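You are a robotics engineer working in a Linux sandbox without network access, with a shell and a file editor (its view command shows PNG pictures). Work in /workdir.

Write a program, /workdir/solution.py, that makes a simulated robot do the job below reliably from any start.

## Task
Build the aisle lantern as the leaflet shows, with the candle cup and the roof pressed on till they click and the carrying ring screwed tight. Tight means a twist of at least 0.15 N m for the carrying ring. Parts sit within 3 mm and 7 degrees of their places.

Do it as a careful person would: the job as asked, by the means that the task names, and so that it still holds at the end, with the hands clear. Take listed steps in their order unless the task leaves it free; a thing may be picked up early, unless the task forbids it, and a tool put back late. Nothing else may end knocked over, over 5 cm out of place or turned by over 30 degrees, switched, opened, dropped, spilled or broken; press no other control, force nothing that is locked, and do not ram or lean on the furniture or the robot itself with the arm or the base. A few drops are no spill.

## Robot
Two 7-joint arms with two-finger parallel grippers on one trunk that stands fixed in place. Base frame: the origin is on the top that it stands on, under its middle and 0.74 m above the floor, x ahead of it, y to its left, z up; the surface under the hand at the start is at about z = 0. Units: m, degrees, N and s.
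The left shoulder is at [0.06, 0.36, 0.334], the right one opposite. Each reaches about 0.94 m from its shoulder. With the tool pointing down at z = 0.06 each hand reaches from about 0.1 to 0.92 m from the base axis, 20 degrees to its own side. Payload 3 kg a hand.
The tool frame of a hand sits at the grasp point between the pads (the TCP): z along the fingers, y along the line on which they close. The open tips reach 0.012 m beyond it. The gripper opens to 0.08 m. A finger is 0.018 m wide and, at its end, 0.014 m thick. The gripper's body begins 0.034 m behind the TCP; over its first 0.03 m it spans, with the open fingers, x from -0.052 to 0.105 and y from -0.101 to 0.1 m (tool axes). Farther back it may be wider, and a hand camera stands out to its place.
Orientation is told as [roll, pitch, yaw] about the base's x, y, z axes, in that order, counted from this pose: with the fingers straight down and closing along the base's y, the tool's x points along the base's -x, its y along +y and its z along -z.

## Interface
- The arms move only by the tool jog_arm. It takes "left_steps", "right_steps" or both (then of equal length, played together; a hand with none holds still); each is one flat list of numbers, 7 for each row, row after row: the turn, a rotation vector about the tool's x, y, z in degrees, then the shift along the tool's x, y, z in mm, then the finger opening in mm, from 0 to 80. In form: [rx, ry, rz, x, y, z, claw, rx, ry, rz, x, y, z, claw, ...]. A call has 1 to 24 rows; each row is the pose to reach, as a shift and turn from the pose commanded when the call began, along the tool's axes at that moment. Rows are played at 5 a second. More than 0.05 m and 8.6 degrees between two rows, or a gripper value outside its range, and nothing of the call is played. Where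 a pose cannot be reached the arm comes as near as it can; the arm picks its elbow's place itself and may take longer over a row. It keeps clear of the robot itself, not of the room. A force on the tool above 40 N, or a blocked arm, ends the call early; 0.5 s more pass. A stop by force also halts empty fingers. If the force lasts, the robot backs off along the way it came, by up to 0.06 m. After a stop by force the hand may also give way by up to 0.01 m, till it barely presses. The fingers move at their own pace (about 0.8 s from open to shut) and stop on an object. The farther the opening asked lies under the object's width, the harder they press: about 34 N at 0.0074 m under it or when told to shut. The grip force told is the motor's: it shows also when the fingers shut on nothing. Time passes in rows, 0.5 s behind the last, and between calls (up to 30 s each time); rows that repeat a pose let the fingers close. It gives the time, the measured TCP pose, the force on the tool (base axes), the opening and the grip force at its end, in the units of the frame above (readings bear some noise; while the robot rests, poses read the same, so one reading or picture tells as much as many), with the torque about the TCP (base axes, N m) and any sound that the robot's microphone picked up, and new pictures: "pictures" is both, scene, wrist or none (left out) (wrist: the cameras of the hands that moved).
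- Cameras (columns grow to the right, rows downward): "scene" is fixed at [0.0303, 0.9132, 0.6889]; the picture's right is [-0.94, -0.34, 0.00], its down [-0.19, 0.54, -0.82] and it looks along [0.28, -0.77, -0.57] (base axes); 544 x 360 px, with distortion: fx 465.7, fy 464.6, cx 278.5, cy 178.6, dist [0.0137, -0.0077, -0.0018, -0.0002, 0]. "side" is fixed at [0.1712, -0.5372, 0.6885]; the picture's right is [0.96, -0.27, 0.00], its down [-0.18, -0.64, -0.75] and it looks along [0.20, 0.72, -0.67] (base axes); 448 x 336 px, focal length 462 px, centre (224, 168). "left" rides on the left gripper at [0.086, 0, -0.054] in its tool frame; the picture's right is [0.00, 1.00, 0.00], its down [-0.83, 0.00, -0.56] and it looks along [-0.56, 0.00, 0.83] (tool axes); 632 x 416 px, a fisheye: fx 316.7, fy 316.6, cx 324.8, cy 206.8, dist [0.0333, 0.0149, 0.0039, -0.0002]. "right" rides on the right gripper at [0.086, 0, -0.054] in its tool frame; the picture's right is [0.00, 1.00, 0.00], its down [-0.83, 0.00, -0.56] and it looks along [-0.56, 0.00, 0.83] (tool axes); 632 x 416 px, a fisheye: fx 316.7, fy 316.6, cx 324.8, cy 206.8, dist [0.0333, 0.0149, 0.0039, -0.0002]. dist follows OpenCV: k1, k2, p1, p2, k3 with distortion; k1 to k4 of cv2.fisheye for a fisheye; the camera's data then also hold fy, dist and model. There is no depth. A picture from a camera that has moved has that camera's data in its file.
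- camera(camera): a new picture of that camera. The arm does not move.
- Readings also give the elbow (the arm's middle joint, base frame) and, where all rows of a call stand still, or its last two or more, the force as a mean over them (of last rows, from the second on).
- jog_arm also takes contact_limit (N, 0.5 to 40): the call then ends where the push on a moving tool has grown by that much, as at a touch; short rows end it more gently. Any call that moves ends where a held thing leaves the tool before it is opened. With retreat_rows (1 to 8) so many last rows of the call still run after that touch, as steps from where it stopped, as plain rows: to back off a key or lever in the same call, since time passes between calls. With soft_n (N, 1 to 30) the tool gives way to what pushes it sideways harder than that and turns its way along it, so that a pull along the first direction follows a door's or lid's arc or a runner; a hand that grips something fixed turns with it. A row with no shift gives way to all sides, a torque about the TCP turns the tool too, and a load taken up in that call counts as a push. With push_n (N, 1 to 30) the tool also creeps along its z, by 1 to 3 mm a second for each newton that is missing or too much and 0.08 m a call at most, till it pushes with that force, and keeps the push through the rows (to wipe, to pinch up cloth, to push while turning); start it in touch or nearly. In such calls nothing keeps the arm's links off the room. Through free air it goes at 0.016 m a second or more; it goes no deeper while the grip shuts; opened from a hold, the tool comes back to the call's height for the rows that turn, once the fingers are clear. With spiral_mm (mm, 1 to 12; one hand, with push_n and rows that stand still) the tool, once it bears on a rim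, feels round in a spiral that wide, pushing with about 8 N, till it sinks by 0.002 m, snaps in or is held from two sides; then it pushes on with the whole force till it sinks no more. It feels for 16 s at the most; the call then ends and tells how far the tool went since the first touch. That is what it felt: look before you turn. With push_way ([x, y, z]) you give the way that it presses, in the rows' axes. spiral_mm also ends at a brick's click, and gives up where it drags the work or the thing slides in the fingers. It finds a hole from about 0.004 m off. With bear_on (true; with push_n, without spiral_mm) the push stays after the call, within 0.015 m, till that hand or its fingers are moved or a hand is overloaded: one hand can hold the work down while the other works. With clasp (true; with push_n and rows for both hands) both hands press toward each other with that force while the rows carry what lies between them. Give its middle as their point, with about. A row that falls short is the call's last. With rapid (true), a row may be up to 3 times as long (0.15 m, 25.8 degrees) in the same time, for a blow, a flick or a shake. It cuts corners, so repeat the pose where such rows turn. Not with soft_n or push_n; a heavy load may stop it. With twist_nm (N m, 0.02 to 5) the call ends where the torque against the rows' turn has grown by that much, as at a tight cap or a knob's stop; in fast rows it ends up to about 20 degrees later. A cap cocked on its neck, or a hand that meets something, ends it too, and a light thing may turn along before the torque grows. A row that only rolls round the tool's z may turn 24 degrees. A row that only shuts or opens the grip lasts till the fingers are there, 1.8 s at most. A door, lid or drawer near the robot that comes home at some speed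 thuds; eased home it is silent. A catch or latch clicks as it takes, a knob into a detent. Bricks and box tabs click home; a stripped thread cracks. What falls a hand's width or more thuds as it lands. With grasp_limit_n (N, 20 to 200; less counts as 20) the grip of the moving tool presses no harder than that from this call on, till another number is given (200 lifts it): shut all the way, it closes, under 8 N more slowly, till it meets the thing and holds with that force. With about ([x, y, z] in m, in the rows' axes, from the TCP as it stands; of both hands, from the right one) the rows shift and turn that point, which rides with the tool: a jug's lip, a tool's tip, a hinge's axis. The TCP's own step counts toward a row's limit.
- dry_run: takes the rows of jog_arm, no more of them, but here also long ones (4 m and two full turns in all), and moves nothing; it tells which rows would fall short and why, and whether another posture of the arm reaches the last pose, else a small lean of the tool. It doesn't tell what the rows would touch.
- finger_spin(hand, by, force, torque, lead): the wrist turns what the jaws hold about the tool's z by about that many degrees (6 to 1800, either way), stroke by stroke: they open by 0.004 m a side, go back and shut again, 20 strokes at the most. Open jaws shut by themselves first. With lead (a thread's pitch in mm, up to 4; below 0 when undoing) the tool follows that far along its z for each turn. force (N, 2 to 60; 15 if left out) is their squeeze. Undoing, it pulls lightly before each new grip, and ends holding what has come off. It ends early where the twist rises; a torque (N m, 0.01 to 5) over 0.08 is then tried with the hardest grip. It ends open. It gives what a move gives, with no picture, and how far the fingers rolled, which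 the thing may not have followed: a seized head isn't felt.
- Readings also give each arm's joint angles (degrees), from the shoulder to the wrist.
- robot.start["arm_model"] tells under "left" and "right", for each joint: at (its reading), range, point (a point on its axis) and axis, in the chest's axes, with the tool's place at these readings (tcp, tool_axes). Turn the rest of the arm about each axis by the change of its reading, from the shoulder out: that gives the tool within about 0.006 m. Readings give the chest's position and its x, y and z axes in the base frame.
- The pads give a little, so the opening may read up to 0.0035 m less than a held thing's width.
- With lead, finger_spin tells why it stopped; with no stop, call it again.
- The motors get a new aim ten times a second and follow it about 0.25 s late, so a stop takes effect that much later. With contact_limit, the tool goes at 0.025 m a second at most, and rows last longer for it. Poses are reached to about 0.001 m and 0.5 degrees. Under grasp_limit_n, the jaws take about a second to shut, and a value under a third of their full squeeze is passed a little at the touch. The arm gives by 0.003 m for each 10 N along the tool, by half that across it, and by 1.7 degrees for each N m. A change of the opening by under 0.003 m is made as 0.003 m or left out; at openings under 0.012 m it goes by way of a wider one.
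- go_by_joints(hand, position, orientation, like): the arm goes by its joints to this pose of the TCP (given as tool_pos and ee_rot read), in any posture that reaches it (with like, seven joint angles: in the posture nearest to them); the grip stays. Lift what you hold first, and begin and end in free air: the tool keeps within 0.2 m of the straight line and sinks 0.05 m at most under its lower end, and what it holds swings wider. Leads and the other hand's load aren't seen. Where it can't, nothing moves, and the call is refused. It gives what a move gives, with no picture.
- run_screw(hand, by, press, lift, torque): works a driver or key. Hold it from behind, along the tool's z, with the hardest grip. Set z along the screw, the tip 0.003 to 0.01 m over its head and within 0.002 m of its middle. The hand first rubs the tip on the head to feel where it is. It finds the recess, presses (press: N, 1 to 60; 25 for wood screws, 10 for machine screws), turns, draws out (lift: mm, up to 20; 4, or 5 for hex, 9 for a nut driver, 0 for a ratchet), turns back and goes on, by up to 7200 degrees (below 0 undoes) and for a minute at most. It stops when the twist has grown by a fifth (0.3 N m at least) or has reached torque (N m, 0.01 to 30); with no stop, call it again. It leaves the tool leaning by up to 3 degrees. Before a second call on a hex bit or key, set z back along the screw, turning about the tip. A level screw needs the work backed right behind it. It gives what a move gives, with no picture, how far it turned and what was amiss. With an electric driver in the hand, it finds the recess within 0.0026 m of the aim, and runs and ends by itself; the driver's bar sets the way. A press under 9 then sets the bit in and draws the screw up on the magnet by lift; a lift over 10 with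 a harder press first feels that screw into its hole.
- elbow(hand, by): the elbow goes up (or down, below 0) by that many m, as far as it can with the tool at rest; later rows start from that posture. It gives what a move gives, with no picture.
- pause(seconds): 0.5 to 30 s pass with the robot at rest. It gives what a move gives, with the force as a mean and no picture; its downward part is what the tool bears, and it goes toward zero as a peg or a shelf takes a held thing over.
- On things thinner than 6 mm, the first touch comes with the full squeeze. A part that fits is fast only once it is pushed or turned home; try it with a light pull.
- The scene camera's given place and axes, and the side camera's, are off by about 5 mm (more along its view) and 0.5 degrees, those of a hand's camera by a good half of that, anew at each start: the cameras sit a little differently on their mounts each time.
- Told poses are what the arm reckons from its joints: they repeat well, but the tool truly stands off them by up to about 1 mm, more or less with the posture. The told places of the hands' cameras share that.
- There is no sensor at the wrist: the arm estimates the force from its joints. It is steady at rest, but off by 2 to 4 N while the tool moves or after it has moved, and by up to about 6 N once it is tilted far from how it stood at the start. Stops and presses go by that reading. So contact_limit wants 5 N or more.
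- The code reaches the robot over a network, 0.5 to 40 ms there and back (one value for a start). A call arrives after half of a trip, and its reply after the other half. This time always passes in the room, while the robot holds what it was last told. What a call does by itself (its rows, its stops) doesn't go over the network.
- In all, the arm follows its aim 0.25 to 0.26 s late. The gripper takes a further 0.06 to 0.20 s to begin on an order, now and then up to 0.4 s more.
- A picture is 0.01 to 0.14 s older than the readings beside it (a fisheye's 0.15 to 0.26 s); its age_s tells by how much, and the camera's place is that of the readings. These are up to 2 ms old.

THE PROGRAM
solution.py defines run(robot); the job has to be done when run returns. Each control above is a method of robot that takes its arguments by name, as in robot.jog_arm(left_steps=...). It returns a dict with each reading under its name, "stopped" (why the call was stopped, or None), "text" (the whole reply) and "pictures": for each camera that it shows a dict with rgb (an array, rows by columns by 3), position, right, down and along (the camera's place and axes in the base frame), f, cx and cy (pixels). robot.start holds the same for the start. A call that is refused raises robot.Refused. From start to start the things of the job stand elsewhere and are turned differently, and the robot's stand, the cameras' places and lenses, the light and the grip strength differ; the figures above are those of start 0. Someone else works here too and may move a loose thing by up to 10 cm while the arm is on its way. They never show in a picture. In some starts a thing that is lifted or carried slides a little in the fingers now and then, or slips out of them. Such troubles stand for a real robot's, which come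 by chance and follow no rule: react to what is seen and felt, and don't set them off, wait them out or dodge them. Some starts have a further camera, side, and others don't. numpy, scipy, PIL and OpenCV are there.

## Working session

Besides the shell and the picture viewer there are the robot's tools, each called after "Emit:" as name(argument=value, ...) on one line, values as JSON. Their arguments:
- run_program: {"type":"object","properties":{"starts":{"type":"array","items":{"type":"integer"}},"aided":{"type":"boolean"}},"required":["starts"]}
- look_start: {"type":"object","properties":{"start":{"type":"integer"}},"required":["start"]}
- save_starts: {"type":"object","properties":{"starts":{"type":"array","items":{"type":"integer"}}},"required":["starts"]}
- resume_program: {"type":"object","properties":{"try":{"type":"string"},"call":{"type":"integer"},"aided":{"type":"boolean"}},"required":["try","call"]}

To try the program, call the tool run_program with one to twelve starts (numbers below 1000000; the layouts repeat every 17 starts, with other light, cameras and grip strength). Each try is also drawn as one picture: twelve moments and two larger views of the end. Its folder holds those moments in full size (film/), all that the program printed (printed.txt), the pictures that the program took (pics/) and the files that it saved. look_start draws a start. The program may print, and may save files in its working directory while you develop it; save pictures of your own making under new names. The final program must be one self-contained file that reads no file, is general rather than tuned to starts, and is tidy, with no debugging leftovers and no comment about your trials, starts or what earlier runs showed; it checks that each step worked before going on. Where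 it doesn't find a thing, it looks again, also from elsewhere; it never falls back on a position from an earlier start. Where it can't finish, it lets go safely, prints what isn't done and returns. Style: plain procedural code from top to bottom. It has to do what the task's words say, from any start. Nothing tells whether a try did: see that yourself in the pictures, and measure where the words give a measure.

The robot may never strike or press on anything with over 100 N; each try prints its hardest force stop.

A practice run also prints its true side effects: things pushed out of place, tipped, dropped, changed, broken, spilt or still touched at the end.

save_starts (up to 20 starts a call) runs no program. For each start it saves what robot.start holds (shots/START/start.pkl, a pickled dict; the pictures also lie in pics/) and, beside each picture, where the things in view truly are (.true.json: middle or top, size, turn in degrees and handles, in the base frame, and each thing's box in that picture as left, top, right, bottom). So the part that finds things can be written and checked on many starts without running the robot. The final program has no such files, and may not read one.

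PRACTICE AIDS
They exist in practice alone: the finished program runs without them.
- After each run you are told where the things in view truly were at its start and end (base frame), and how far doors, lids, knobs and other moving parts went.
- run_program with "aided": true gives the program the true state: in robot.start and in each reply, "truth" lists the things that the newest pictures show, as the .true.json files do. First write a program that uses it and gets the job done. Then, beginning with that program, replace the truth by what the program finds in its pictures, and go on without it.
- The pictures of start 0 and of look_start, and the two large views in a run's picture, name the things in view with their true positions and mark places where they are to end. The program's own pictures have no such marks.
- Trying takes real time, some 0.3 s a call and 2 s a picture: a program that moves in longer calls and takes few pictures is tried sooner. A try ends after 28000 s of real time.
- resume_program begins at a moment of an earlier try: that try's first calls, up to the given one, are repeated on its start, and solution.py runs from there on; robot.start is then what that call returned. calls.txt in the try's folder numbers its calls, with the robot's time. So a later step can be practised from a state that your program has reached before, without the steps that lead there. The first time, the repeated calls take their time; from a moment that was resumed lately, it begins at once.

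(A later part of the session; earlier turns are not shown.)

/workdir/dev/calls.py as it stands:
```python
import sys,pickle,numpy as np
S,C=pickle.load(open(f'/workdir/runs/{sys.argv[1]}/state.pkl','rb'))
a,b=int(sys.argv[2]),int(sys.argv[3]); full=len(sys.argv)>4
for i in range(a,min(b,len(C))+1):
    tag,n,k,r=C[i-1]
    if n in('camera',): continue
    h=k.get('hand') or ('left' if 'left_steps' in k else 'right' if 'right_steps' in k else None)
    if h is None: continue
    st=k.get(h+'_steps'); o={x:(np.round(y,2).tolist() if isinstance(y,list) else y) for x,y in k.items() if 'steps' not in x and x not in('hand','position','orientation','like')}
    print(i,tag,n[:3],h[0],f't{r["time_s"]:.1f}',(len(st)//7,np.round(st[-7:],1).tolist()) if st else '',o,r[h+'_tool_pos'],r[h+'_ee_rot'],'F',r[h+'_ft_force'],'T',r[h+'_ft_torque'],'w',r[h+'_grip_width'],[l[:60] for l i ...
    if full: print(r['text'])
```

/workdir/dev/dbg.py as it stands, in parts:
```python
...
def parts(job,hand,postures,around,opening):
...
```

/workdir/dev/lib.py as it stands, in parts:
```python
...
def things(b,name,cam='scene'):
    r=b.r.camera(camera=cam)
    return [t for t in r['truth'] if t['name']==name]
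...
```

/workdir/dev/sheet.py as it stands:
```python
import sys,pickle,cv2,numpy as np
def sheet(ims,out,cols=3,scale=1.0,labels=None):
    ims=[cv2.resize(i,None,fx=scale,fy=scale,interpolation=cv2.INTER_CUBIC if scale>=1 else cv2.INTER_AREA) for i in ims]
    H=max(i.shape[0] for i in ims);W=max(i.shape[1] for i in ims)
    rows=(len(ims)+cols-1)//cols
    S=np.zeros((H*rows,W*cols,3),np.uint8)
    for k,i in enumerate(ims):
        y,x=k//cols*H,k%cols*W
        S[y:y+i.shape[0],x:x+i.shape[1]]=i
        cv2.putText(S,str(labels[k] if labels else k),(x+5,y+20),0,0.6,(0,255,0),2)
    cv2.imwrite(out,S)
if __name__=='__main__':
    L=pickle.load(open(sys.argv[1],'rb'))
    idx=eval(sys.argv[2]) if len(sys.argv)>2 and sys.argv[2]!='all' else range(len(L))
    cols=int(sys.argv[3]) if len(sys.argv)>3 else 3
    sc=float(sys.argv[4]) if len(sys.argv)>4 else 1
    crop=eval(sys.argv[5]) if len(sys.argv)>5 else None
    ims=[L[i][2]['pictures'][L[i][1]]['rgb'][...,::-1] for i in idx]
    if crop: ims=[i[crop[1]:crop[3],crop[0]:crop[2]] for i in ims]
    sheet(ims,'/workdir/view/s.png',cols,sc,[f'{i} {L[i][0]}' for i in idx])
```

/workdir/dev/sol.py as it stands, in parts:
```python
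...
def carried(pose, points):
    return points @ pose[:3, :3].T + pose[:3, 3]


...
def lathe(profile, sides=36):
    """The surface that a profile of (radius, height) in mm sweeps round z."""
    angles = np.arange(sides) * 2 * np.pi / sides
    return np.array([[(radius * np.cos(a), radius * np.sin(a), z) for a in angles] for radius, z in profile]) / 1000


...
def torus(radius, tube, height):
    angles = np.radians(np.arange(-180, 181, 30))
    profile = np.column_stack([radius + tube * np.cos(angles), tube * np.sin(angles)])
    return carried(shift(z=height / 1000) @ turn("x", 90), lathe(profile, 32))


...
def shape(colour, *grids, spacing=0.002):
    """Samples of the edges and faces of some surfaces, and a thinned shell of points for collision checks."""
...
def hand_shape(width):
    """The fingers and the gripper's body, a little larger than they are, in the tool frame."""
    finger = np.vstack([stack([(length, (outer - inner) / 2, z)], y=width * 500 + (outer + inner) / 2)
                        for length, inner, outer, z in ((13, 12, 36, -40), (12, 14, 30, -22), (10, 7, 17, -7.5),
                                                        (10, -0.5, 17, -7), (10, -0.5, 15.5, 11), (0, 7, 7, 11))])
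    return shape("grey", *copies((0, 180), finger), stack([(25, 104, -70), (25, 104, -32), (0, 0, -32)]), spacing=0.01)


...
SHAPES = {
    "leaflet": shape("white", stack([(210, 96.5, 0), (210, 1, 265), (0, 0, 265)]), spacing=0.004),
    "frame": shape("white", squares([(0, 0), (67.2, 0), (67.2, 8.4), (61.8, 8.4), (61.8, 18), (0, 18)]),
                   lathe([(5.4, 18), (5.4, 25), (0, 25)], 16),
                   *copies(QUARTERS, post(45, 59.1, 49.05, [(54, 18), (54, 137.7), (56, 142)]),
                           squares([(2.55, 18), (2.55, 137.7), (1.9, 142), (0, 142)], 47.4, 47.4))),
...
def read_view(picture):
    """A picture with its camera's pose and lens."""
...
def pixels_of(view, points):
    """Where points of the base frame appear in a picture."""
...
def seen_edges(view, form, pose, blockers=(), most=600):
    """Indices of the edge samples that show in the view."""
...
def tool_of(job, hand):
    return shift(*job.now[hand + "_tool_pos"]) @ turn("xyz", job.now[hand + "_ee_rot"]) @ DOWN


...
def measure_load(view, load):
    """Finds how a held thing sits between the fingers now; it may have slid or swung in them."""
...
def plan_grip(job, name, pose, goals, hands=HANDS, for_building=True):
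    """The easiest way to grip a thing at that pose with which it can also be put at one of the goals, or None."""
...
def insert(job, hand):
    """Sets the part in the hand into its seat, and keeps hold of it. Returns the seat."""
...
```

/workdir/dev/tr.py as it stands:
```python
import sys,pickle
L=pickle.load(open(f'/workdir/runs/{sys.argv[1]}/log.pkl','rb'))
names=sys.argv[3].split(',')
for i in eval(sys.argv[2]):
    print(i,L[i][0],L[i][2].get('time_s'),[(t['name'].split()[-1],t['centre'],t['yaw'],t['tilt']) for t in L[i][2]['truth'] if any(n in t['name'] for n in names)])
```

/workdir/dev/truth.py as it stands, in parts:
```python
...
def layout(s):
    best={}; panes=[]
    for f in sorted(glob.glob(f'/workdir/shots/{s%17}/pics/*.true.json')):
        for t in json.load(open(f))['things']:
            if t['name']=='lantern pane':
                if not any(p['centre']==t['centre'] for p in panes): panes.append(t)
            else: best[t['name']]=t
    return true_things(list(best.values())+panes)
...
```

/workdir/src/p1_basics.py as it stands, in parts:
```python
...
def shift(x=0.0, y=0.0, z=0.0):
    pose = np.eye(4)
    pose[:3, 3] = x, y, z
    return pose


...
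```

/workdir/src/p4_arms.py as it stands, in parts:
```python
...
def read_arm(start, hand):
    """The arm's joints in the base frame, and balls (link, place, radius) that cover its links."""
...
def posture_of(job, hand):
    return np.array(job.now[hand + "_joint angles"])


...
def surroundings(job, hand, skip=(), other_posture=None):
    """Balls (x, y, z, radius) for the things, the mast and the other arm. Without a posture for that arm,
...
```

```bash
cd /workdir/runs; for s in 20 26 27 33; do echo == $s; sed -n '/ring seen/,$p' 024_start$s/trace.txt | grep -v "  #\|before\|held against -\?0.0\|False \[" | cut -c1-150; done; grep -h "^rim\|ring down\|ring seated" 024_*/trace.txt
```

```text
== 20
ring seen [0.45 0.38 0.41 0.7  0.41] [ 3.000e-04 -1.300e-03  4.000e-04  1.130e-02  9.500e-03 -9.124e-01]
handed over
ring down 0.0013 [4.6, -4.6, 3.2] False
ring seated [-1.3 -0.   1.3] [ 0.  -1.3  0.1]
  held against 0.14 [-0.1, -0.3, -0.8] [-0.12, 0.21, -0.15] [0.2377, -0.0992, 0.2646]
  held against 0.14 [0.5, 0.2, -1.2] [-0.1, 0.16, -0.19] [0.2366, -0.0993, 0.2621]
  held against -0.13 [1.6, -0.7, 0.7] [0.02, 0.19, -0.13] [0.2377, -0.0988, 0.2608]
  [375 t635 screw] ['stopped in row 6 (left hand): the torque grew by the amount asked; the commanded pose is n']
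stroke 180 28 1108 True [-0.1, -1.6, 0.8] [0.13, 0.11, 0.01] [0.2384, -0.0991, 0.262]
  more 32 [-0.1, -0.1, 1.6] [0.03, 0.26, 0.89] [0.2384, -0.0991, 0.262]
  held against 0.83 [0.2, -0.2, 0.0] [-0.15, 0.08, 0.06] [0.2382, -0.0989, 0.2603]
END calls 378 pics 72 sim 639.9 real 1161 cpu 60
== 26
ring seen [0.65 0.43 0.5  0.43 0.4 ] [ 0.0004 -0.0004  0.0004  0.0042  0.0024 -0.0949]
handed over
ring down 0.001 [0.7, 2.9, 1.3] False
ring seated [-1.5 -0.   1.4] [ 0.  -1.2 -0.1]
  held against -0.1 [-0.2, 0.6, -0.7] [-0.14, -0.01, 0.1] [0.404, 0.1936, 0.2642]
  [423 t734 screw] ['stopped in row 5 (left hand): the torque grew by the amount asked; the commanded pose is n']
stroke 180 23 1103 True [-0.2, 0.5, 0.1] [-0.05, -0.07, -0.21] [0.4018, 0.195, 0.2626]
  more 27 [-1.7, -0.9, 2.6] [0.04, -0.18, 0.47] [0.4019, 0.195, 0.2626]
  held against 0.54 [-1.0, 0.4, 0.1] [-0.15, -0.21, -0.07] [0.4018, 0.1947, 0.2611]
END calls 426 pics 84 sim 738.8 real 1268 cpu 72
== 27
ring seen [0.61 0.5  0.48 0.45 0.44] [-0.0001 -0.001   0.0002 -0.0322  0.0025 -0.059 ]
handed over
rim 0.008
  [424 t715 ins ring] ['stopped in row 5 (right hand): it sank and bears again, or is held from two sides; the com']
ring down 0.0015 [0.4, 1.0, 0.1] False
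ring seated [-1.7  0.3  1.8] [-0.1 -0.7 -0.1]
  held against -0.13 [0.0, 1.0, -1.8] [-0.04, -0.04, -0.02] [0.2154, 0.1286, 0.2633]
  held against 0.15 [0.2, 1.6, -0.8] [-0.11, -0.06, -0.04] [0.216, 0.1292, 0.2626]
  held against -0.11 [-0.2, 1.6, -0.7] [-0.15, -0.11, -0.05] [0.215, 0.1284, 0.2613]
  [475 t808 screw] ['stopped in row 5 (right hand): the torque grew by the amount asked; the commanded pose is ']
stroke 180 21 1101 True [-0.1, 1.7, 0.2] [0.06, -0.17, -0.42] [0.215, 0.1292, 0.2622]
  more 25 [0.6, -0.7, 2.5] [0.06, 0.04, 0.37] [0.215, 0.1292, 0.2622]
  held against 0.46 [0.8, -0.4, -0.3] [0.16, 0.04, -0.09] [0.2151, 0.1292, 0.2609]
END calls 478 pics 97 sim 813.0 real 1373 cpu 70
== 33
ring seen [0.46 0.46 0.41 0.33 0.42] [ 0.0004  0.0009 -0.     -0.0071 -0.0038 -0.0963]
handed over
rim 0.0123
  [460 t802 ins ring] ['stopped in row 5 (left hand): it sank and bears again, or is held from two sides; the comm']
ring down 0.0052 [0.4, -2.5, 1.9] False
ring down 0.001 [-1.7, -6.4, 2.0] False
ring seated [0.6 0.4 0.5] [0.5 1.1 0.3]
  held against 0.17 [1.1, -1.0, 0.0] [-0.04, 0.09, -0.1] [0.2075, 0.1443, 0.2638]
  [519 t906 screw] ['stopped in row 14 (left hand): the torque grew by the amount asked; the commanded pose is ']
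stroke 180 96 1115 True [0.8, -2.0, 0.4] [0.08, 0.16, 0.57] [0.2071, 0.1454, 0.2611]
  more 102 [0.0, -1.1, 2.8] [0.12, 0.31, 0.56] [0.2073, 0.1454, 0.261]
  held against 0.4 [0.0, -1.1, 1.1] [-0.11, -0.02, 0.16] [0.2075, 0.1453, 0.2598]
END calls 522 pics 105 sim 911.6 real 1611 cpu 102
rim 0.0076
ring down 0.0009 [-0.8, 0.4, 0.2] False
ring seated [-1.1 -0.   1.1] [ 0.1 -1.3  0.2]
ring down 0.0013 [4.6, -4.6, 3.2] False
ring seated [-1.3 -0.   1.3] [ 0.  -1.3  0.1]
rim 0.0099
ring down 0.0009 [-1.2, -0.6, 1.7] False
ring seated [-1.  -0.3  1. ] [ 0.2 -1.3 -0.1]
ring down 0.001 [0.7, 2.9, 1.3] False
ring seated [-1.5 -0.   1.4] [ 0.  -1.2 -0.1]
rim 0.008
ring down 0.0015 [0.4, 1.0, 0.1] False
ring seated [-1.7  0.3  1.8] [-0.1 -0.7 -0.1]
rim 0.0073
ring down 0.0023 [3.2, -2.3, 15.0] False
ring seated [0.6 0.  2.2] [ 0.1  0.9 -0.7]
rim 0.0123
ring down 0.0052 [0.4, -2.5, 1.9] False
ring down 0.001 [-1.7, -6.4, 2.0] False
ring seated [0.6 0.4 0.5] [0.5 1.1 0.3]
```

```bash
cd /workdir/dev; cat vis.py | head -40; cat > ringfit.py <<'EOF'
import sys,pickle,numpy as np,cv2
import sol,truth
from sol import *
def load(run):
    L=pickle.load(open(f'/workdir/runs/{run}/log.pkl','rb')); S,C=pickle.load(open(f'/workdir/runs/{run}/state.pkl','rb')); return L,S,C
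def view_of(L,S,i):
    tag,h,r=L[i]; st=S[i]
    job=SimpleNamespace(**st,now=r); v=read_view(r['pictures'][h]); v.hand=h; v.tool=tool_of(job,h); v.camera=v.tool@st['mounts'][h]
    v.blockers=[(hand_shape(r[h+'_grip_width']),v.tool)]; v.rgb=r['pictures'][h]['rgb']
    return job,v
def draw(v,items,crop,scale):
    im=cv2.resize(v.rgb[crop[1]:crop[3],crop[0]:crop[2],::-1],None,fx=scale,fy=scale,interpolation=cv2.INTER_CUBIC)
    for form,pose in items:
        p=pixels_of(v,carried(pose,form.edges[seen_edges(v,form,pose,v.blockers),:3]))
        for x,y in (p-crop[:2]+0.5)*scale: cv2.circle(im,(int(x),int(y)),1,(0,255,0),-1)
    return im
if __name__=='__main__':
    ims=[]
    for run,i in (('024_start19',73),('024_start22',66),('024_start31',58)):
        L,S,C=load(run); job,v=view_of(L,S,i); pose=v.tool@job.held[v.hand].in_tool
        c=pixels_of(v,carried(pose,np.array([0,0,0.022]))).astype(int); crop=np.r_[c-[55,70],c+[55,70]]
        ims.append(np.vstack([draw(v,[],crop,4),draw(v,[(SHAPES['ring'],pose)],crop,4)]))
    cv2.imwrite('/workdir/view/s.png',np.hstack(ims))
EOF
python3 ringfit.py
```

```text
from truth import *
from sheet import sheet
np.set_printoptions(precision=4,suppress=True,linewidth=200)
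def load(run): return pickle.load(open(f'/workdir/runs/{run}/log.pkl','rb'))
def view_of(e):
    v=read_view(e[2]["pictures"][e[1]]); v.rgb=e[2]["pictures"][e[1]]["rgb"]; return v
def tool_in(e,h=None):
    h=h or e[1]; return shift(*e[2][h+'_tool_pos'])@turn('xyz',e[2][h+'_ee_rot'])@DOWN
def ortho(view,T,hx,hy,res,grid=0.005):
    a=np.arange(-hx,hx,res); b=np.arange(hy,-hy,-res)
    P=carried(T,np.dstack([*np.meshgrid(a,b),np.zeros((len(b),len(a)))]))
    uv=pixels_of(view,P).astype(np.float32)
    im=cv2.remap(np.ascontiguousarray(view.rgb[...,::-1]),uv,None,cv2.INTER_CUBIC)
    if grid:
        for v in np.arange(-np.floor(hx/grid),np.floor(hx/grid)+1)*grid:
            for w in np.arange(-np.floor(hy/grid),np.floor(hy/grid)+1)*grid:
                cv2.circle(im,(int(round((v+hx)/res)),int(round((hy-w)/res))),3 if abs(v)+abs(w)<1e-9 else 1,(255,0,0),-1)
    return im
def overlay(view,pts,scale=4,pad=15,box=None,colors=None):
    uv=pixels_of(view,pts)
    if box is None:
        lo=np.maximum(uv.min(0)-pad,0).astype(int); hi=np.minimum(uv.max(0)+pad,view.rgb.shape[1::-1]).astype(int)
    else: lo,hi=np.array(box[:2]),np.array(box[2:])
    im=np.ascontiguousarray(view.rgb[lo[1]:hi[1],lo[0]:hi[0],::-1])
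    if scale>20: scale=scale/max(im.shape[:2])
    im=cv2.resize(im,None,fx=scale,fy=scale,interpolation=cv2.INTER_CUBIC)
    for i,p in enumerate((uv-lo+0.5)*scale-0.5):
        cv2.circle(im,(int(round(p[0]*16)),int(round(p[1]*16))),12,(0,255,0) if colors is None else colors[i],-1,cv2.LINE_AA,4)
    return im
def survey_log(s): return load(f'018_start{s}' if s<9 else f'019_start{s}')
def survey_truth(L):
    best={}; panes=[]
    for e in L:
        for t in e[2]['truth']:
            if t['name']=='lantern pane':
                if not any(p['centre']==t['centre'] for p in panes): panes.append(t)
            else: best[t['name']]=t
    return true_things(list(best.values())+panes)
def state_of(run):
    return pickle.load(open(f'/workdir/runs/{run}/state.pkl','rb'))
```

View /workdir/view/s.png

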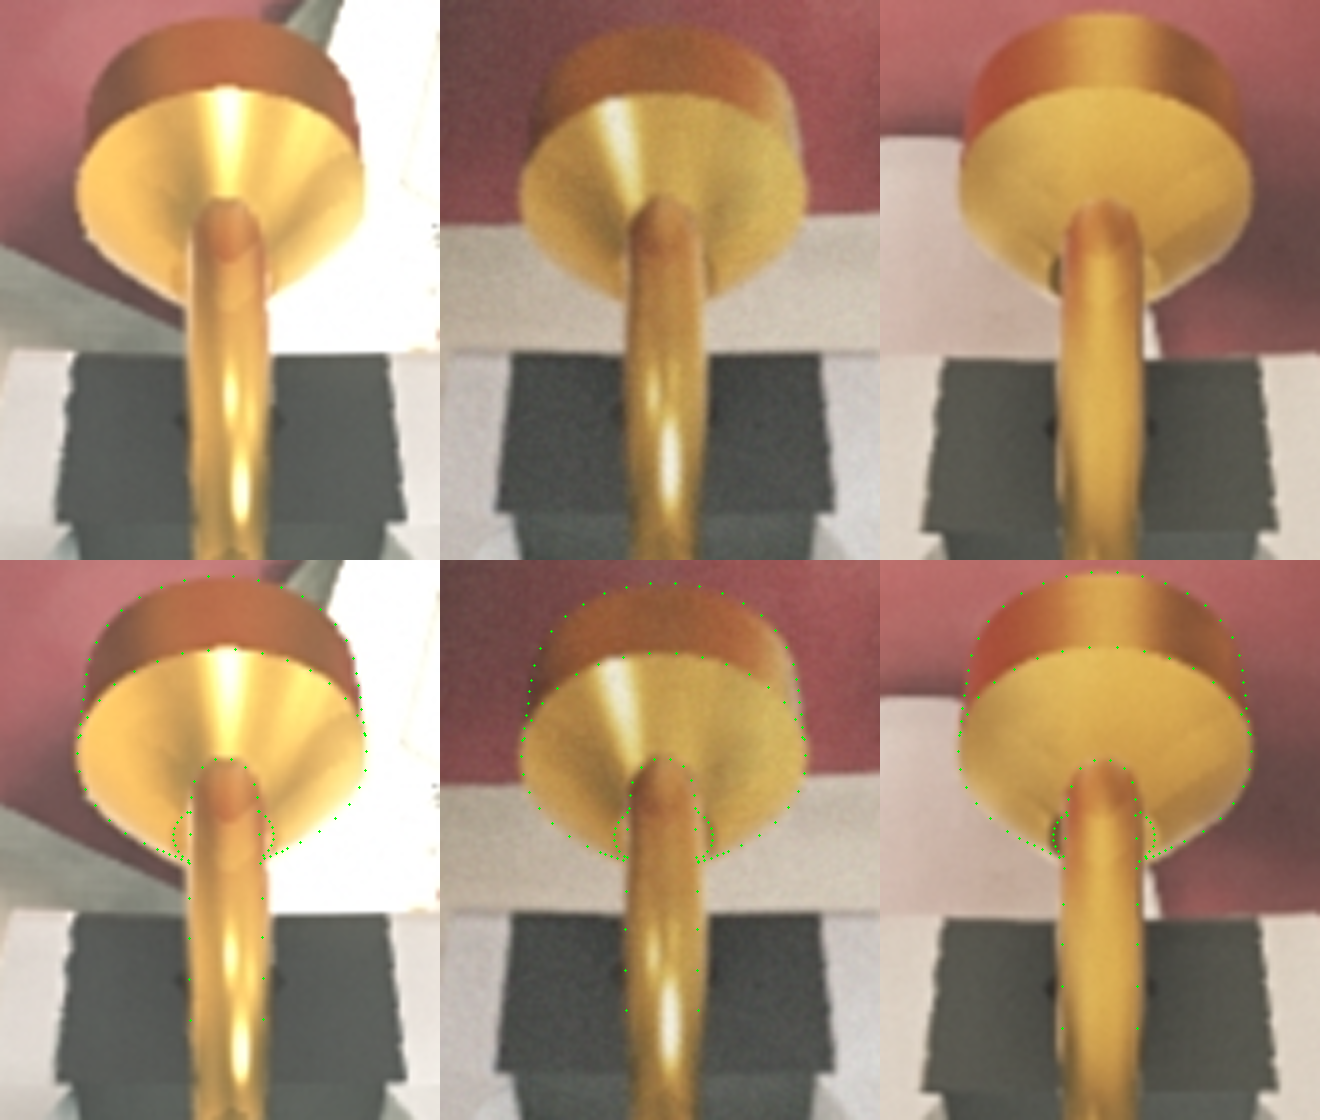

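```bash
cd /workdir/dev; export OMP_NUM_THREADS=1; cat > ringcal.py <<'EOF'
from ringfit import *
data=[]
for run in ['023_start8']+[f'024_start{s}' for s in (19,20,22,26,27,31,33)]:
    L,S,C=load(run)
    for i,(tag,h,r) in enumerate(L):
        if tag=='ins ring' and i in S and h in S[i]['held']:
            t=[t for t in r['truth'] if 'ring' in t['name']]
            if t and t[0]['tilt']<4 and not (run.endswith('31') and i>59):
                job,v=view_of(L,S,i); data.append((run,i,v,job.held[h],t[0]))
print(len(data), data[0][4])
def model(r=13.8,h=11.3,cone=21,neck=4.5,R=14.9,tube=2.55,z=36.1):
    return shape("yellow", lathe([(0, 10), (4.8, 10), (4.8, 0), (r, 0), (r, h), (neck, cone), (0, cone)]),torus(R, tube, z))
for p in eval(sys.argv[1]):
    SHAPES['ring']=model(**p); E=[];M=[]
    for run,i,v,load_,t in data:
        l=SimpleNamespace(**vars(load_)); 
        for _ in range(2): m=measure_load(v,l)
        P=v.tool@l.in_tool; c=carried(P,np.array([0,0,0.0275]))
        E.append(np.r_[(c-t['centre'])@v.tool[:3,:3]*1000, np.degrees(P[:3,2]@v.tool[:3,0]*1.0)+np.degrees(v.tool[2,0])*-1]); M.append(m)
    print(p,'mean',np.round(np.mean(E,0),2),'sd',np.round(np.std(E,0),2),'match',round(np.mean(M),3))
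EOF
python3 ringcal.py "[{},dict(tube=2.8),dict(r=14,tube=2.8),dict(r=14,h=11.5,tube=2.8),dict(r=14,h=11.5,tube=2.8,R=15.2,z=36.6),dict(r=14,h=11.5,tube=2.8,R=15,z=37),dict(r=14,h=12,tube=2.8,R=15,z=37),dict(r=14.2,h=11.6,tube=2.8,R=15,z=37)]"
```

```text
21 {'name': 'carrying ring', 'centre': [0.289, 0.006, 0.328], 'size': [0.038, 0.028, 0.055], 'yaw': 168.0, 'tilt': 1, 'foot_top_z': [0.3, 0.356]}
{} mean [ 1.65  0.07 -1.47  0.89] sd [0.52 0.63 0.45 0.78] match 0.612
{'tube': 2.8} mean [ 1.32  0.09 -1.1   0.72] sd [0.46 0.63 0.42 0.68] match 0.642
{'r': 14, 'tube': 2.8} mean [ 0.47  0.1  -0.37  0.43] sd [0.51 0.63 0.54 0.54] match 0.628
{'r': 14, 'h': 11.5, 'tube': 2.8} mean [ 0.5   0.1  -0.16  0.82] sd [0.64 0.63 0.7  0.67] match 0.611
{'r': 14, 'h': 11.5, 'tube': 2.8, 'R': 15.2, 'z': 36.6} mean [0.15 0.09 0.33 0.88] sd [0.46 0.63 0.42 0.7 ] match 0.628
{'r': 14, 'h': 11.5, 'tube': 2.8, 'R': 15, 'z': 37} mean [0.11 0.11 0.47 1.11] sd [0.45 0.64 0.43 0.64] match 0.641
{'r': 14, 'h': 12, 'tube': 2.8, 'R': 15, 'z': 37} mean [0.37 0.09 0.53 1.17] sd [0.56 0.62 0.52 1.07] match 0.609
{'r': 14.2, 'h': 11.6, 'tube': 2.8, 'R': 15, 'z': 37} mean [-0.57  0.1   1.16  1.24] sd [0.61 0.62 0.62 0.7 ] match 0.618
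```

```bash
cd /workdir/dev; export OMP_NUM_THREADS=1; python3 ringcal.py "[dict(r=14,h=h,tube=t,R=R,z=z,cone=c) for h,t,R,z,c in ((11,2.8,15,37,21),(11,3,15,37,21),(11,3,15,36.5,21),(11,2.8,15,36.5,21),(11.2,2.9,15,36.7,21),(11,2.9,15,36.7,20.5),(11,2.9,15,36.7,21.5),(11,2.9,15.5,37,21),(10.8,2.9,15,36.7,21),(11,2.9,14.7,36.7,21))]"
```

```text
21 {'name': 'carrying ring', 'centre': [0.289, 0.006, 0.328], 'size': [0.038, 0.028, 0.055], 'yaw': 168.0, 'tilt': 1, 'foot_top_z': [0.3, 0.356]}
{'r': 14, 'h': 11, 'tube': 2.8, 'R': 15, 'z': 37, 'cone': 21} mean [ 0.32  0.12 -0.06  1.12] sd [0.53 0.65 0.56 0.92] match 0.623
{'r': 14, 'h': 11, 'tube': 3, 'R': 15, 'z': 37, 'cone': 21} mean [ 0.34  0.07 -0.3   0.63] sd [0.51 0.64 0.49 0.75] match 0.613
{'r': 14, 'h': 11, 'tube': 3, 'R': 15, 'z': 36.5, 'cone': 21} mean [ 0.25  0.09 -0.28  0.35] sd [0.56 0.66 0.52 0.57] match 0.628
{'r': 14, 'h': 11, 'tube': 2.8, 'R': 15, 'z': 36.5, 'cone': 21} mean [ 0.28  0.11 -0.19  0.68] sd [0.5  0.64 0.46 0.61] match 0.639
{'r': 14, 'h': 11.2, 'tube': 2.9, 'R': 15, 'z': 36.7, 'cone': 21} mean [0.14 0.12 0.11 0.72] sd [0.5  0.65 0.5  0.57] match 0.641
{'r': 14, 'h': 11, 'tube': 2.9, 'R': 15, 'z': 36.7, 'cone': 20.5} mean [ 0.18  0.11 -0.04  0.71] sd [0.53 0.65 0.51 0.59] match 0.635
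{'r': 14, 'h': 11, 'tube': 2.9, 'R': 15, 'z': 36.7, 'cone': 21.5} mean [ 0.21  0.12 -0.13  0.56] sd [0.56 0.66 0.62 0.63] match 0.642
{'r': 14, 'h': 11, 'tube': 2.9, 'R': 15.5, 'z': 37, 'cone': 21} mean [ 0.32  0.1  -0.43  0.18] sd [0.51 0.64 0.43 0.56] match 0.622
{'r': 14, 'h': 10.8, 'tube': 2.9, 'R': 15, 'z': 36.7, 'cone': 21} mean [ 0.43  0.12 -0.6   0.39] sd [0.52 0.66 0.61 0.88] match 0.619
{'r': 14, 'h': 11, 'tube': 2.9, 'R': 14.7, 'z': 36.7, 'cone': 21} mean [ 0.33  0.12 -0.19  0.83] sd [0.53 0.65 0.44 0.76] match 0.636
```

```bash
cd /workdir/dev; sed -n '/take hood/,$p' ../runs/024_start23/trace.txt | cut -c1-170; cat way.py | head -30
```

```text
take hood right cost 1.2 lean 15 -> False 0.0718 t 605.8
  #74 look r hood moved 0.1 err(0.0,0.9,0.0;0)
  #75 look r hood moved 0.2 err(-0.0,0.7,0.0;0)
take hood right cost 1.7 lean 18 -> False 0.0718 t 628.6
  #76 look l hood moved 1.7 err(1.6,1.3,0.0;0)
  #77 look l hood moved 0.6 err(1.0,1.3,0.0;0)
  [371 t655 take hood] ['stopped in row 2 (left hand): the force on the tool passed its limit at 40 N (the readings']
take hood left cost 1.9 lean 30 -> False 0.0718 t 657.4
  #78 look r hood moved 1.1 err(0.0,0.7,0.0;0)
  #79 look r hood moved 0.5 err(-0.1,1.2,0.0;0)
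take hood right cost 2.5 lean 15 -> True 0.0516 t 688.3
  #80 look r roof moved 1.0 err(-0.9,-0.0,0.0;-1) | hood err(-0.4,0.3,0.4;0)
  #81 look r roof moved 0.4 err(-0.6,0.2,0.0;-1) | hood err(0.6,1.0,0.1;0)
hood down 0.0005 [1.3, 0.5, 3.3] False
  #82 look r roof moved 0.2 err(-0.4,0.2,0.0;-1) | hood err(-0.2,0.6,0.6;0)
hood seated [0.2 0.3 0.6] [-0.   0.1  0.1]
  #83 look l ring moved 24.6 err(1.1,0.2,-1.7;0)
take ring left cost 1.9 lean 15 -> False 0.0677 t 723.3
  #84 look l ring moved 1.9 err(1.7,-1.2,-1.7;0)
  #85 look l ring moved 0.8 err(2.2,-0.7,-1.7;0)
take ring left cost 1.7 lean 15 -> True 0.053 t 741.7
  [421 t748 put ring] ['heard: thud', 'stopped (left hand): the held thing left the tool; the commanded pose is now the measured ']
Trouble: the left arm was stopped on its way
Trouble: the ring slipped out of the fingers
FALLEN ring [ 0.434 -0.029  0.299]
   truth carrying ring [0.465, 0.18, 0.011] -100.0 101
found again ring
  #99 look l ring moved 4.8 err(1.4,1.9,-1.0;0)
  #100 look l ring moved 3.1 err(-1.2,1.8,-1.0;0)
  #101 look l ring moved 0.4 err(-0.9,1.5,-1.0;0)
take ring left cost 0.4 lean 0 -> True 0.0257 t 861.5
  [480 t863 ] ['stopped in row 5 (left hand): the held thing left the tool; the commanded pose is now the ']
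Trouble: the ring slipped out of the fingers
FALLEN ring [0.49  0.177 0.096]
   truth carrying ring [0.477, 0.168, 0.011] -66.0 101
found again ring
  #110 look l ring moved 3.0 err(0.2,2.5,0.1;0)
  #111 look l ring moved 1.3 err(-0.1,2.0,-1.0;0)
take ring left cost 0.2 lean 0 -> True 0.0257 t 931.1
ring seen [0.32 0.3  0.32 0.32 0.31] [ 0.0004  0.0003  0.      0.0095 -0.0067  0.0152]
Trouble: the other hand missed the ring
Not done: ring
END calls 534 pics 115 sim 953.4 real 1472 cpu 124
import kin,sol,sys,inspect
from kin import *
from dbg import parts
patch()
fw=sol.find_way
def f(job,hand,goal):
    r=fw(job,hand,goal)
    if r is None:
        ends=np.array([posture_of(job,hand),goal]); around=surroundings(job,hand,other_posture=posture_of(job,OTHER[hand]))
        print([x.function for x in inspect.stack()[2:6]],hand,list(job.held)); print(np.round(ends),np.round(tool_poses(job.arms[hand],ends)[:,:3,3],2),'other',np.round(posture_of(job,OTHER[hand])))
        print([(round(g,3),t) for g,t in parts(job,hand,np.linspace(*ends,7),around,job.now[hand+'_grip_width'])])
    return r
sol.find_way=f
for s in eval(sys.argv[1]): go(*s) if isinstance(s,tuple) else go(s)
```

```bash
cd /workdir/dev; grep -v "  #" ../runs/024_start23/trace.txt | head -42 | cut -c1-130; python3 calls.py 024_start23 350 374 | cut -c1-260
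```

```text
take frame right cost 0.1 lean 0 -> True 0.0139 t 74.3
slid frame
take cup right cost 0.7 lean 0 -> True 0.0446 t 102.8
cup down 0.0021 [-1.8, 0.2, 1.3] False
cup seated [-0.1 -0.2  2.2] [-0.1 -0.2  0.1]
  [69 t125 cup] ['heard: snap']
pressed 22 True 0.0188 [-5.8, -8.7, 21.2]
take candle left cost 2.5 lean 52 -> True 0.0353 t 157.8
put down
take candle right cost 0.7 lean 0 -> True 0.0355 t 205.7
candle down 0.001 [-1.9, 1.4, 0.8] False
candle seated [ 0.6 -0.   1. ] [ 0.1 -0.7  0.2]
take pane 1 right cost 0.9 lean 0 -> True 0.0026 t 243.2
pane down -0.0001 [0.2, -0.2, 1.5] False
pane 1 seated [0.2 0.  0.5] [-0.   0.3 -0. ]
take pane 2 right cost 1.0 lean 0 -> True 0.0026 t 284.3
pane down 0.0001 [0.3, 0.3, 2.9] False
pane 2 seated [0.6 0.3 0.4] [0.1 0.2 0.1]
  [posture off] right [ 47.  -2.   6. 131.  14.  61.  47.] [ 14.   0. -14.  -0.  -1.   0.   1.]
take pane 3 right cost 1.8 lean 15 -> True 0.0026 t 322.9
pane down 0.001 [0.5, 2.1, 2.4] False
pane 3 seated [-0.3 -0.7  1.1] [-0.2  0.1  0.1]
take pane 4 left cost 2.7 lean 18 -> True 0.0026 t 373.8
pane down -0.0003 [0.6, -1.7, -0.7] False
pane 4 seated [-0.1  0.4  1.2] [ 0.2  0.5 -0.6]
take roof left cost 0.7 lean 0 -> True 0.036 t 420.5
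  [244 t433 put roof] ['heard: thud', 'stopped in row 1 (left hand): the held thing left the tool; the commanded pose is now the '
Trouble: the roof slipped out of the fingers
FALLEN roof [ 0.52  -0.05   0.123]
   truth lantern roof [0.519, -0.05, 0.046] -180.0 0
found again roof
take roof right cost 1.1 lean 0 -> True 0.0358 t 498.6
  [286 t501 roof] ['heard: thud', 'stopped in row 9 (right hand): the held thing left the tool; the commanded pose is now the']
Trouble: the roof slipped out of the fingers
FALLEN roof [ 0.519 -0.048  0.139]
   truth lantern roof [0.521, -0.046, 0.046] 179.0 0
found again roof
take roof right cost 1.1 lean 0 -> True 0.0358 t 561.6
  [posture off] right [ 77.  -2.  -0. 130.  -0.  53.  69.] [-12.   0.  12.  -0.   1.  -0.  -1.]
roof down 0.0016 [0.6, 0.6, 0.8] False
roof seated [ 0.5 -0.   1.6] [-0.  -0.1 -0.1]
  [337 t581 roof] ['heard: snap']
350 take hood jog r t605.8 (8, [0.0, 0.0, -0.0, 35.8, 0.2, -133.5, 72.0]) {} [0.3248, 0.1815, 0.1535] [0.2, 15.0, 59.8] F [-0.5, 0.6, -0.5] T [-0.04, -0.01, 0.07] w 0.0718 [] 
351 take hood jog r t610.8 (1, [0.0, 0.0, 0.0, 0.0, 0.0, 0.0, 72.0]) {} [0.3247, 0.1816, 0.1532] [0.2, 15.0, 59.8] F [-0.4, 0.6, -0.6] T [-0.03, -0.01, 0.07] w 0.0718 [] 
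352 take hood go_ r t612.2  {} [0.3248, 0.182, 0.2126] [0.2, 14.9, 59.8] F [0.6, 0.2, 0.6] T [-0.03, 0.11, 0.0] w 0.0718 [] 
353 take hood go_ r t616.8  {} [0.3251, 0.1824, 0.1535] [-0.2, -18.1, -135.0] F [0.0, -0.1, -0.1] T [-0.02, 0.19, 0.23] w 0.0718 [] 
356 take hood jog r t621.5 (3, [0.0, -0.0, -0.0, 21.7, 0.1, 66.8, 72.0]) {'contact_limit': 10} [0.3252, 0.1819, 0.0828] [-0.1, -18.1, -135.0] F [-0.3, -1.0, 0.8] T [0.09, -0.06, 0.19] w 0.0718 [] 
359 take hood jog r t626.5 (3, [-0.0, -0.0, 0.0, 21.4, 0.1, 66.4, 72.0]) {'contact_limit': 8} [0.3253, 0.1821, 0.0152] [-0.1, -18.1, -135.1] F [-0.1, -0.5, 2.9] T [0.07, -0.03, 0.13] w 0.0718 [] stopped in row 3 (right hand): the force on the tool changed
360 take hood jog r t628.6 (8, [0.0, 0.0, -0.0, -42.8, -0.2, -131.0, 72.0]) {} [0.3252, 0.1818, 0.1535] [-0.1, -18.1, -135.0] F [0.7, 1.8, -0.9] T [-0.25, 0.19, 0.1] w 0.0718 [] 
361 take hood jog l t635.4 (1, [0.0, 0.0, 0.0, 0.0, 0.0, 0.0, 72.0]) {} [0.2392, 0.2569, 0.8273] [0.0, 0.0, -166.6] F [0.7, 0.1, -0.7] T [0.0, 0.15, 0.17] w 0.0718 [] 
362 take hood go_ r t637.6  {} [0.4831, 0.0286, 0.3883] [12.0, -24.5, -164.6] F [-0.2, 0.3, 0.4] T [-0.02, 0.01, 0.17] w 0.0718 [] 
363 take hood go_ r t640.1  {} [0.1639, -0.1801, 0.8268] [0.0, 0.0, -136.9] F [-0.4, 1.1, 1.0] T [-0.01, -0.06, 0.1] w 0.0718 [] 
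364 take hood go_ l t643.1  {} [0.4215, 0.0914, 0.5352] [-19.8, -8.7, -77.0] F [0.4, 0.0, -1.2] T [-0.1, 0.07, 0.34] w 0.0718 [] 
365 take hood go_ l t645.8  {} [0.3248, 0.1817, 0.153] [0.1, 29.8, 45.2] F [0.8, -0.3, -1.1] T [0.05, 0.21, 0.44] w 0.0718 [] 
368 take hood jog l t652.4 (4, [0.0, -0.0, 0.0, -59.3, -0.7, 99.6, 72.0]) {'contact_limit': 10} [0.3271, 0.1822, 0.0375] [0.1, 29.8, 45.0] F [0.1, -0.3, 0.0] T [-0.04, 0.14, 0.43] w 0.0718 [] 
371 take hood jog l t655.3 (2, [-0.0, -0.0, -0.0, -11.6, 0.4, 21.1, 72.0]) {'contact_limit': 8} [0.3264, 0.1822, 0.0154] [0.1, 29.8, 44.9] F [0.3, -1.5, 1.7] T [0.04, 0.14, 0.12] w 0.0718 [] stopped in row 2 (left hand): the force on the tool passed i
372 take hood jog l t657.4 (8, [-0.0, -0.0, 0.0, 68.4, 0.2, -119.4, 72.0]) {} [0.3261, 0.1826, 0.1531] [0.1, 29.8, 45.0] F [0.5, -1.9, -0.5] T [0.1, 0.21, 0.2] w 0.0718 [] 
373 take hood jog r t665.3 (1, [0.0, 0.0, 0.0, 0.0, 0.0, 0.0, 72.0]) {} [0.163, -0.1814, 0.8268] [0.0, 0.1, -136.9] F [0.5, 1.1, 0.8] T [-0.21, 0.05, 0.04] w 0.0718 [] 
374 take hood go_ l t667.8  {} [0.4527, 0.1395, 0.5357] [-9.8, 18.8, 13.4] F [2.1, -1.6, 0.4] T [0.15, 0.28, 0.35] w 0.0718 [] 
```

```bash
cd /workdir/dev; python3 sheet.py ../runs/024_start23/log.pkl "[73,75,77,85,86,111,112,113,114]" 3 0.75
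```

```text
(no output)
```

View /workdir/view/s.png

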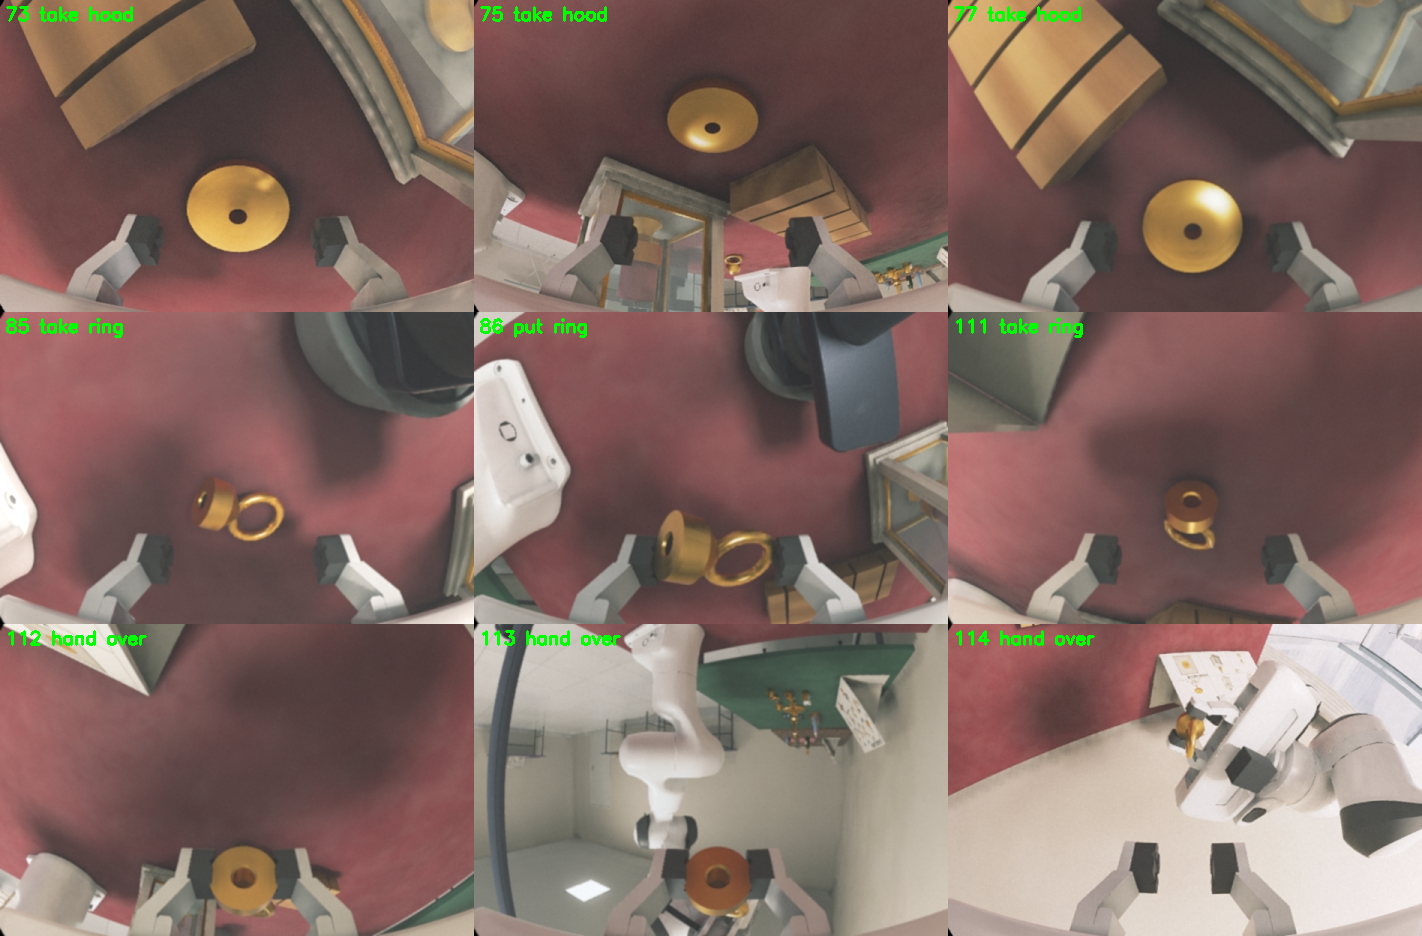

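```bash
cd /workdir/dev; python3 calls.py 024_start23 528 534 | cut -c1-300; python3 tr.py 024_start23 "range(109,115)" ring; cat > /tmp/h.py <<'EOF'
import sys; sys.path.insert(0,'/workdir/dev')
from ringfit import *
L,S,C=load('024_start23'); ims=[]
for i in (111,112,113,114):
    job,v=view_of(L,S,i)
    pose=job.things['ring'] if i==111 else tool_of(job,'left')@job.held['left'].in_tool
    print(i,np.round(carried(pose,np.array([0,0,0.0275])),4),np.round(pose[:3,:3],2).tolist())
    c=pixels_of(v,carried(pose,np.array([0,0,0.022]))).astype(int); r=50 if i in(111,114) else 75; crop=np.r_[c-r,c+r]; crop[3]=min(crop[3],415); crop[1]=crop[3]-2*r
    ims.append(np.vstack([draw(v,[],crop,300//(2*r)),draw(v,[(SHAPES['ring'],pose)],crop,300//(2*r))]))
cv2.imwrite('/workdir/view/s.png',np.hstack(ims))
EOF
python3 /tmp/h.py
```

```text
532 hand over jog r t949.6 (4, [-10.9, -6.4, -0.9, 8.7, -15.3, 88.3, 24.0]) {} [0.3315, -0.0316, 0.463] [53.7, -25.7, -7.3] F [-1.5, 0.5, 1.3] T [-0.24, -0.12, -0.18] w 0.0238 [] 
533 hand over jog r t951.5 (3, [-0.0, 0.0, 0.0, -0.0, 0.0, 40.0, 24.0]) {'contact_limit': 8} [0.3391, -0.0146, 0.4517] [53.7, -25.7, -7.4] F [-1.6, 0.3, 0.7] T [0.07, -0.11, -0.23] w 0.0238 [] stopped in row 2 (right hand): the force on the tool changed
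534 hand over jog r t953.4 (7, [0.1, 0.1, -0.0, -0.1, -0.2, -102.0, 24.0]) {} [0.3029, -0.0932, 0.5056] [53.7, -25.7, -7.4] F [0.6, 1.9, 0.0] T [-0.08, -0.05, -0.21] w 0.0238 [] 
109 find ring 904.4 [('ring', [0.477, 0.168, 0.011], -66.0, 101)]
110 take ring 920.1 [('ring', [0.477, 0.168, 0.011], -66.0, 101)]
111 take ring 926.9 [('ring', [0.477, 0.168, 0.011], -66.0, 101)]
112 hand over 934.4 [('ring', [0.477, 0.168, 0.151], -66.0, 101)]
113 hand over 946.2 [('ring', [0.353, 0.016, 0.437], -9.0, 43)]
114 hand over 948.0 [('ring', [0.353, 0.016, 0.437], -9.0, 43)]
111 [0.4792 0.168  0.0088] [[0.51, -0.24, -0.83], [-0.86, -0.14, -0.49], [0.0, 0.96, -0.28]]
112 [0.4741 0.1664 0.1497] [[0.32, -0.4, -0.86], [-0.82, 0.35, -0.46], [0.48, 0.85, -0.22]]
113 [0.3524 0.0138 0.4312] [[0.9, -0.25, -0.35], [-0.12, 0.64, -0.76], [0.42, 0.73, 0.55]]
114 [0.3524 0.0138 0.4312] [[0.9, -0.25, -0.35], [-0.12, 0.64, -0.76], [0.42, 0.73, 0.55]]
```

View /workdir/view/s.png

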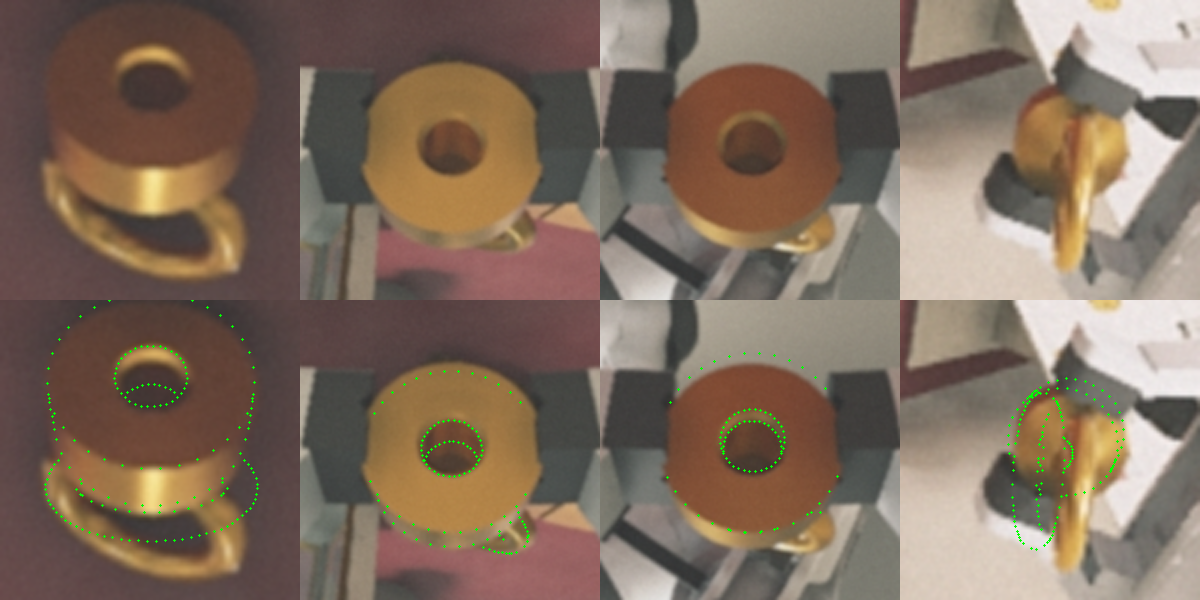

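```bash
cd /workdir/dev; export OMP_NUM_THREADS=1; cat dbg.py | head -30; cat >> ringfit.py <<'EOF'
def job_at(run,i,call=None):
    L,S,C=load(run); st=pickle.load(open(f'/workdir/shots/{int(run.split("start")[1])%17}/start.pkl','rb'))
    job=SimpleNamespace(**S[i],now=C[call-1][3] if call else L[i][2],arms={h:read_arm(st,h) for h in HANDS},robot=None)
    return job
EOF
cat > /tmp/w.py <<'EOF'
import sys; sys.path.insert(0,'/workdir/dev')
from ringfit import *
from dbg import parts
L,S,C=load('024_start21'); print(len(C),[ (c[0],c[1],c[2].get('hand')) for c in C[-22:]])
job=job_at('024_start21',7,len(C)); job.things=truth.layout(4); job.rack=['block']+PANES
print(job.wall, {h:np.round(posture_of(job,h)) for h in HANDS})
plan=plan_grip(job,'cup',job.things['cup'],[job.things['frame']@shift(z=0.018)]); print(plan and (plan.hand,plan.cost))
p=plan_grip(job,'cup',job.things['cup'],[],for_building=False); print(p and (p.hand,p.cost,np.round(p.postures[0]),np.round(p.tool,2)))
if p:
    ends=np.array([posture_of(job,p.hand),p.postures[0]]); around=surroundings(job,p.hand,other_posture=posture_of(job,OTHER[p.hand]))
    print([(round(g,3),t) for g,t in parts(job,p.hand,np.linspace(*ends,7),around,0.062)])
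EOF
python3 /tmp/w.py
```

```text
from feas import *
def parts(job,hand,postures,around,opening):
    arm=job.arms[hand]; half=opening/2
    fingers = [(-0.01, 0.01, side * half, side * (half + width), back, front) for side in (-1, 1)
               for width, back, front in ((0.015, -0.007, 0.012), (0.021, -0.015, -0.007), (0.028, -0.034, -0.015))]
    boxes = np.vstack([HAND_BOXES, fingers]).reshape(-1, 3, 2)
    middles, halves = boxes.mean(axis=2), np.abs(np.diff(boxes, axis=2)[:, :, 0]) / 2
    signs = np.array(list(itertools.product((-1, 1), repeat=3)))
    corners = (middles[:, None] + halves[:, None] * signs).reshape(-1, 3)
    motions = link_motions(arm, postures)
    outer, inner = (arm.links >= 3) & (arm.links <= 6), arm.links <= 2
    out=[]
    for tool, balls in zip(motions[:, 7] @ arm.tool, ball_places(arm, motions)):
        own = np.column_stack([balls[inner], arm.radii[inner]])
        points = np.vstack([around, own])
        local = (points[:, :3] - tool[:3, 3]) @ tool[:3, :3]
        g=np.linalg.norm(np.maximum(np.abs(local[:, None] - middles) - halves, 0),axis=2)-points[:,3:]
        i,j=np.unravel_index(np.argmin(g),g.shape)
        c=cdist(balls[outer], around[:, :3]) - around[:, 3] - arm.radii[outer, None]
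        a,b=np.unravel_index(np.argmin(c),c.shape)
        placed=carried(tool,corners)
        opts=[(g[i,j],f'box{j} {np.round(points[i],2)}'),(c[a,b],f'link{arm.links[outer][a]} {np.round(around[b],2)}'),
          (np.min(cdist(balls[arm.links == 6], own[:, :3]) - own[:, 3] - arm.radii[arm.links == 6, None]),'own'),(np.min(balls[outer, 2] - arm.radii[outer]),'armtable'),(np.min(placed[:8 * len(HAND_BOXES), 2]),'handtable')]
        out.append(min(opts))
    return out
def why(job,name,LIFT=0.14):
    for (effort,grip),hand in itertools.product(grips_for(name,False),HANDS):
        tools=alike(name,[job.things[name]])@grip
        q,c=postures_for(job,hand,tools); paths=[q]
        for part in (0.5,1):
43 [('', 'camera', None), ('', 'go_by_joints', 'right'), ('', 'pause', None), ('', 'camera', None), ('', 'go_by_joints', 'right'), ('', 'pause', None), ('', 'camera', None), ('', 'go_by_joints', 'right'), ('', 'pause', None), ('', 'camera', None), ('take cup', 'jog_arm', None), ('take cup', 'go_by_joints', 'right'), ('take cup', 'go_by_joints', 'right'), ('', 'jog_arm', None), ('', 'jog_arm', None), ('take cup', 'jog_arm', None), ('', 'jog_arm', None), ('', 'jog_arm', None), ('take cup', 'jog_arm', None), ('', 'jog_arm', None), ('', 'jog_arm', None), ('take cup', 'jog_arm', None)]
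[1.     0.0087 0.     0.7676] {'left': array([ 12., -15.,   2.,  45.,   0., 150.,  88.]), 'right': array([ 39., -15.,   3.,  45.,   1., 150.,  87.])}
None
None
```

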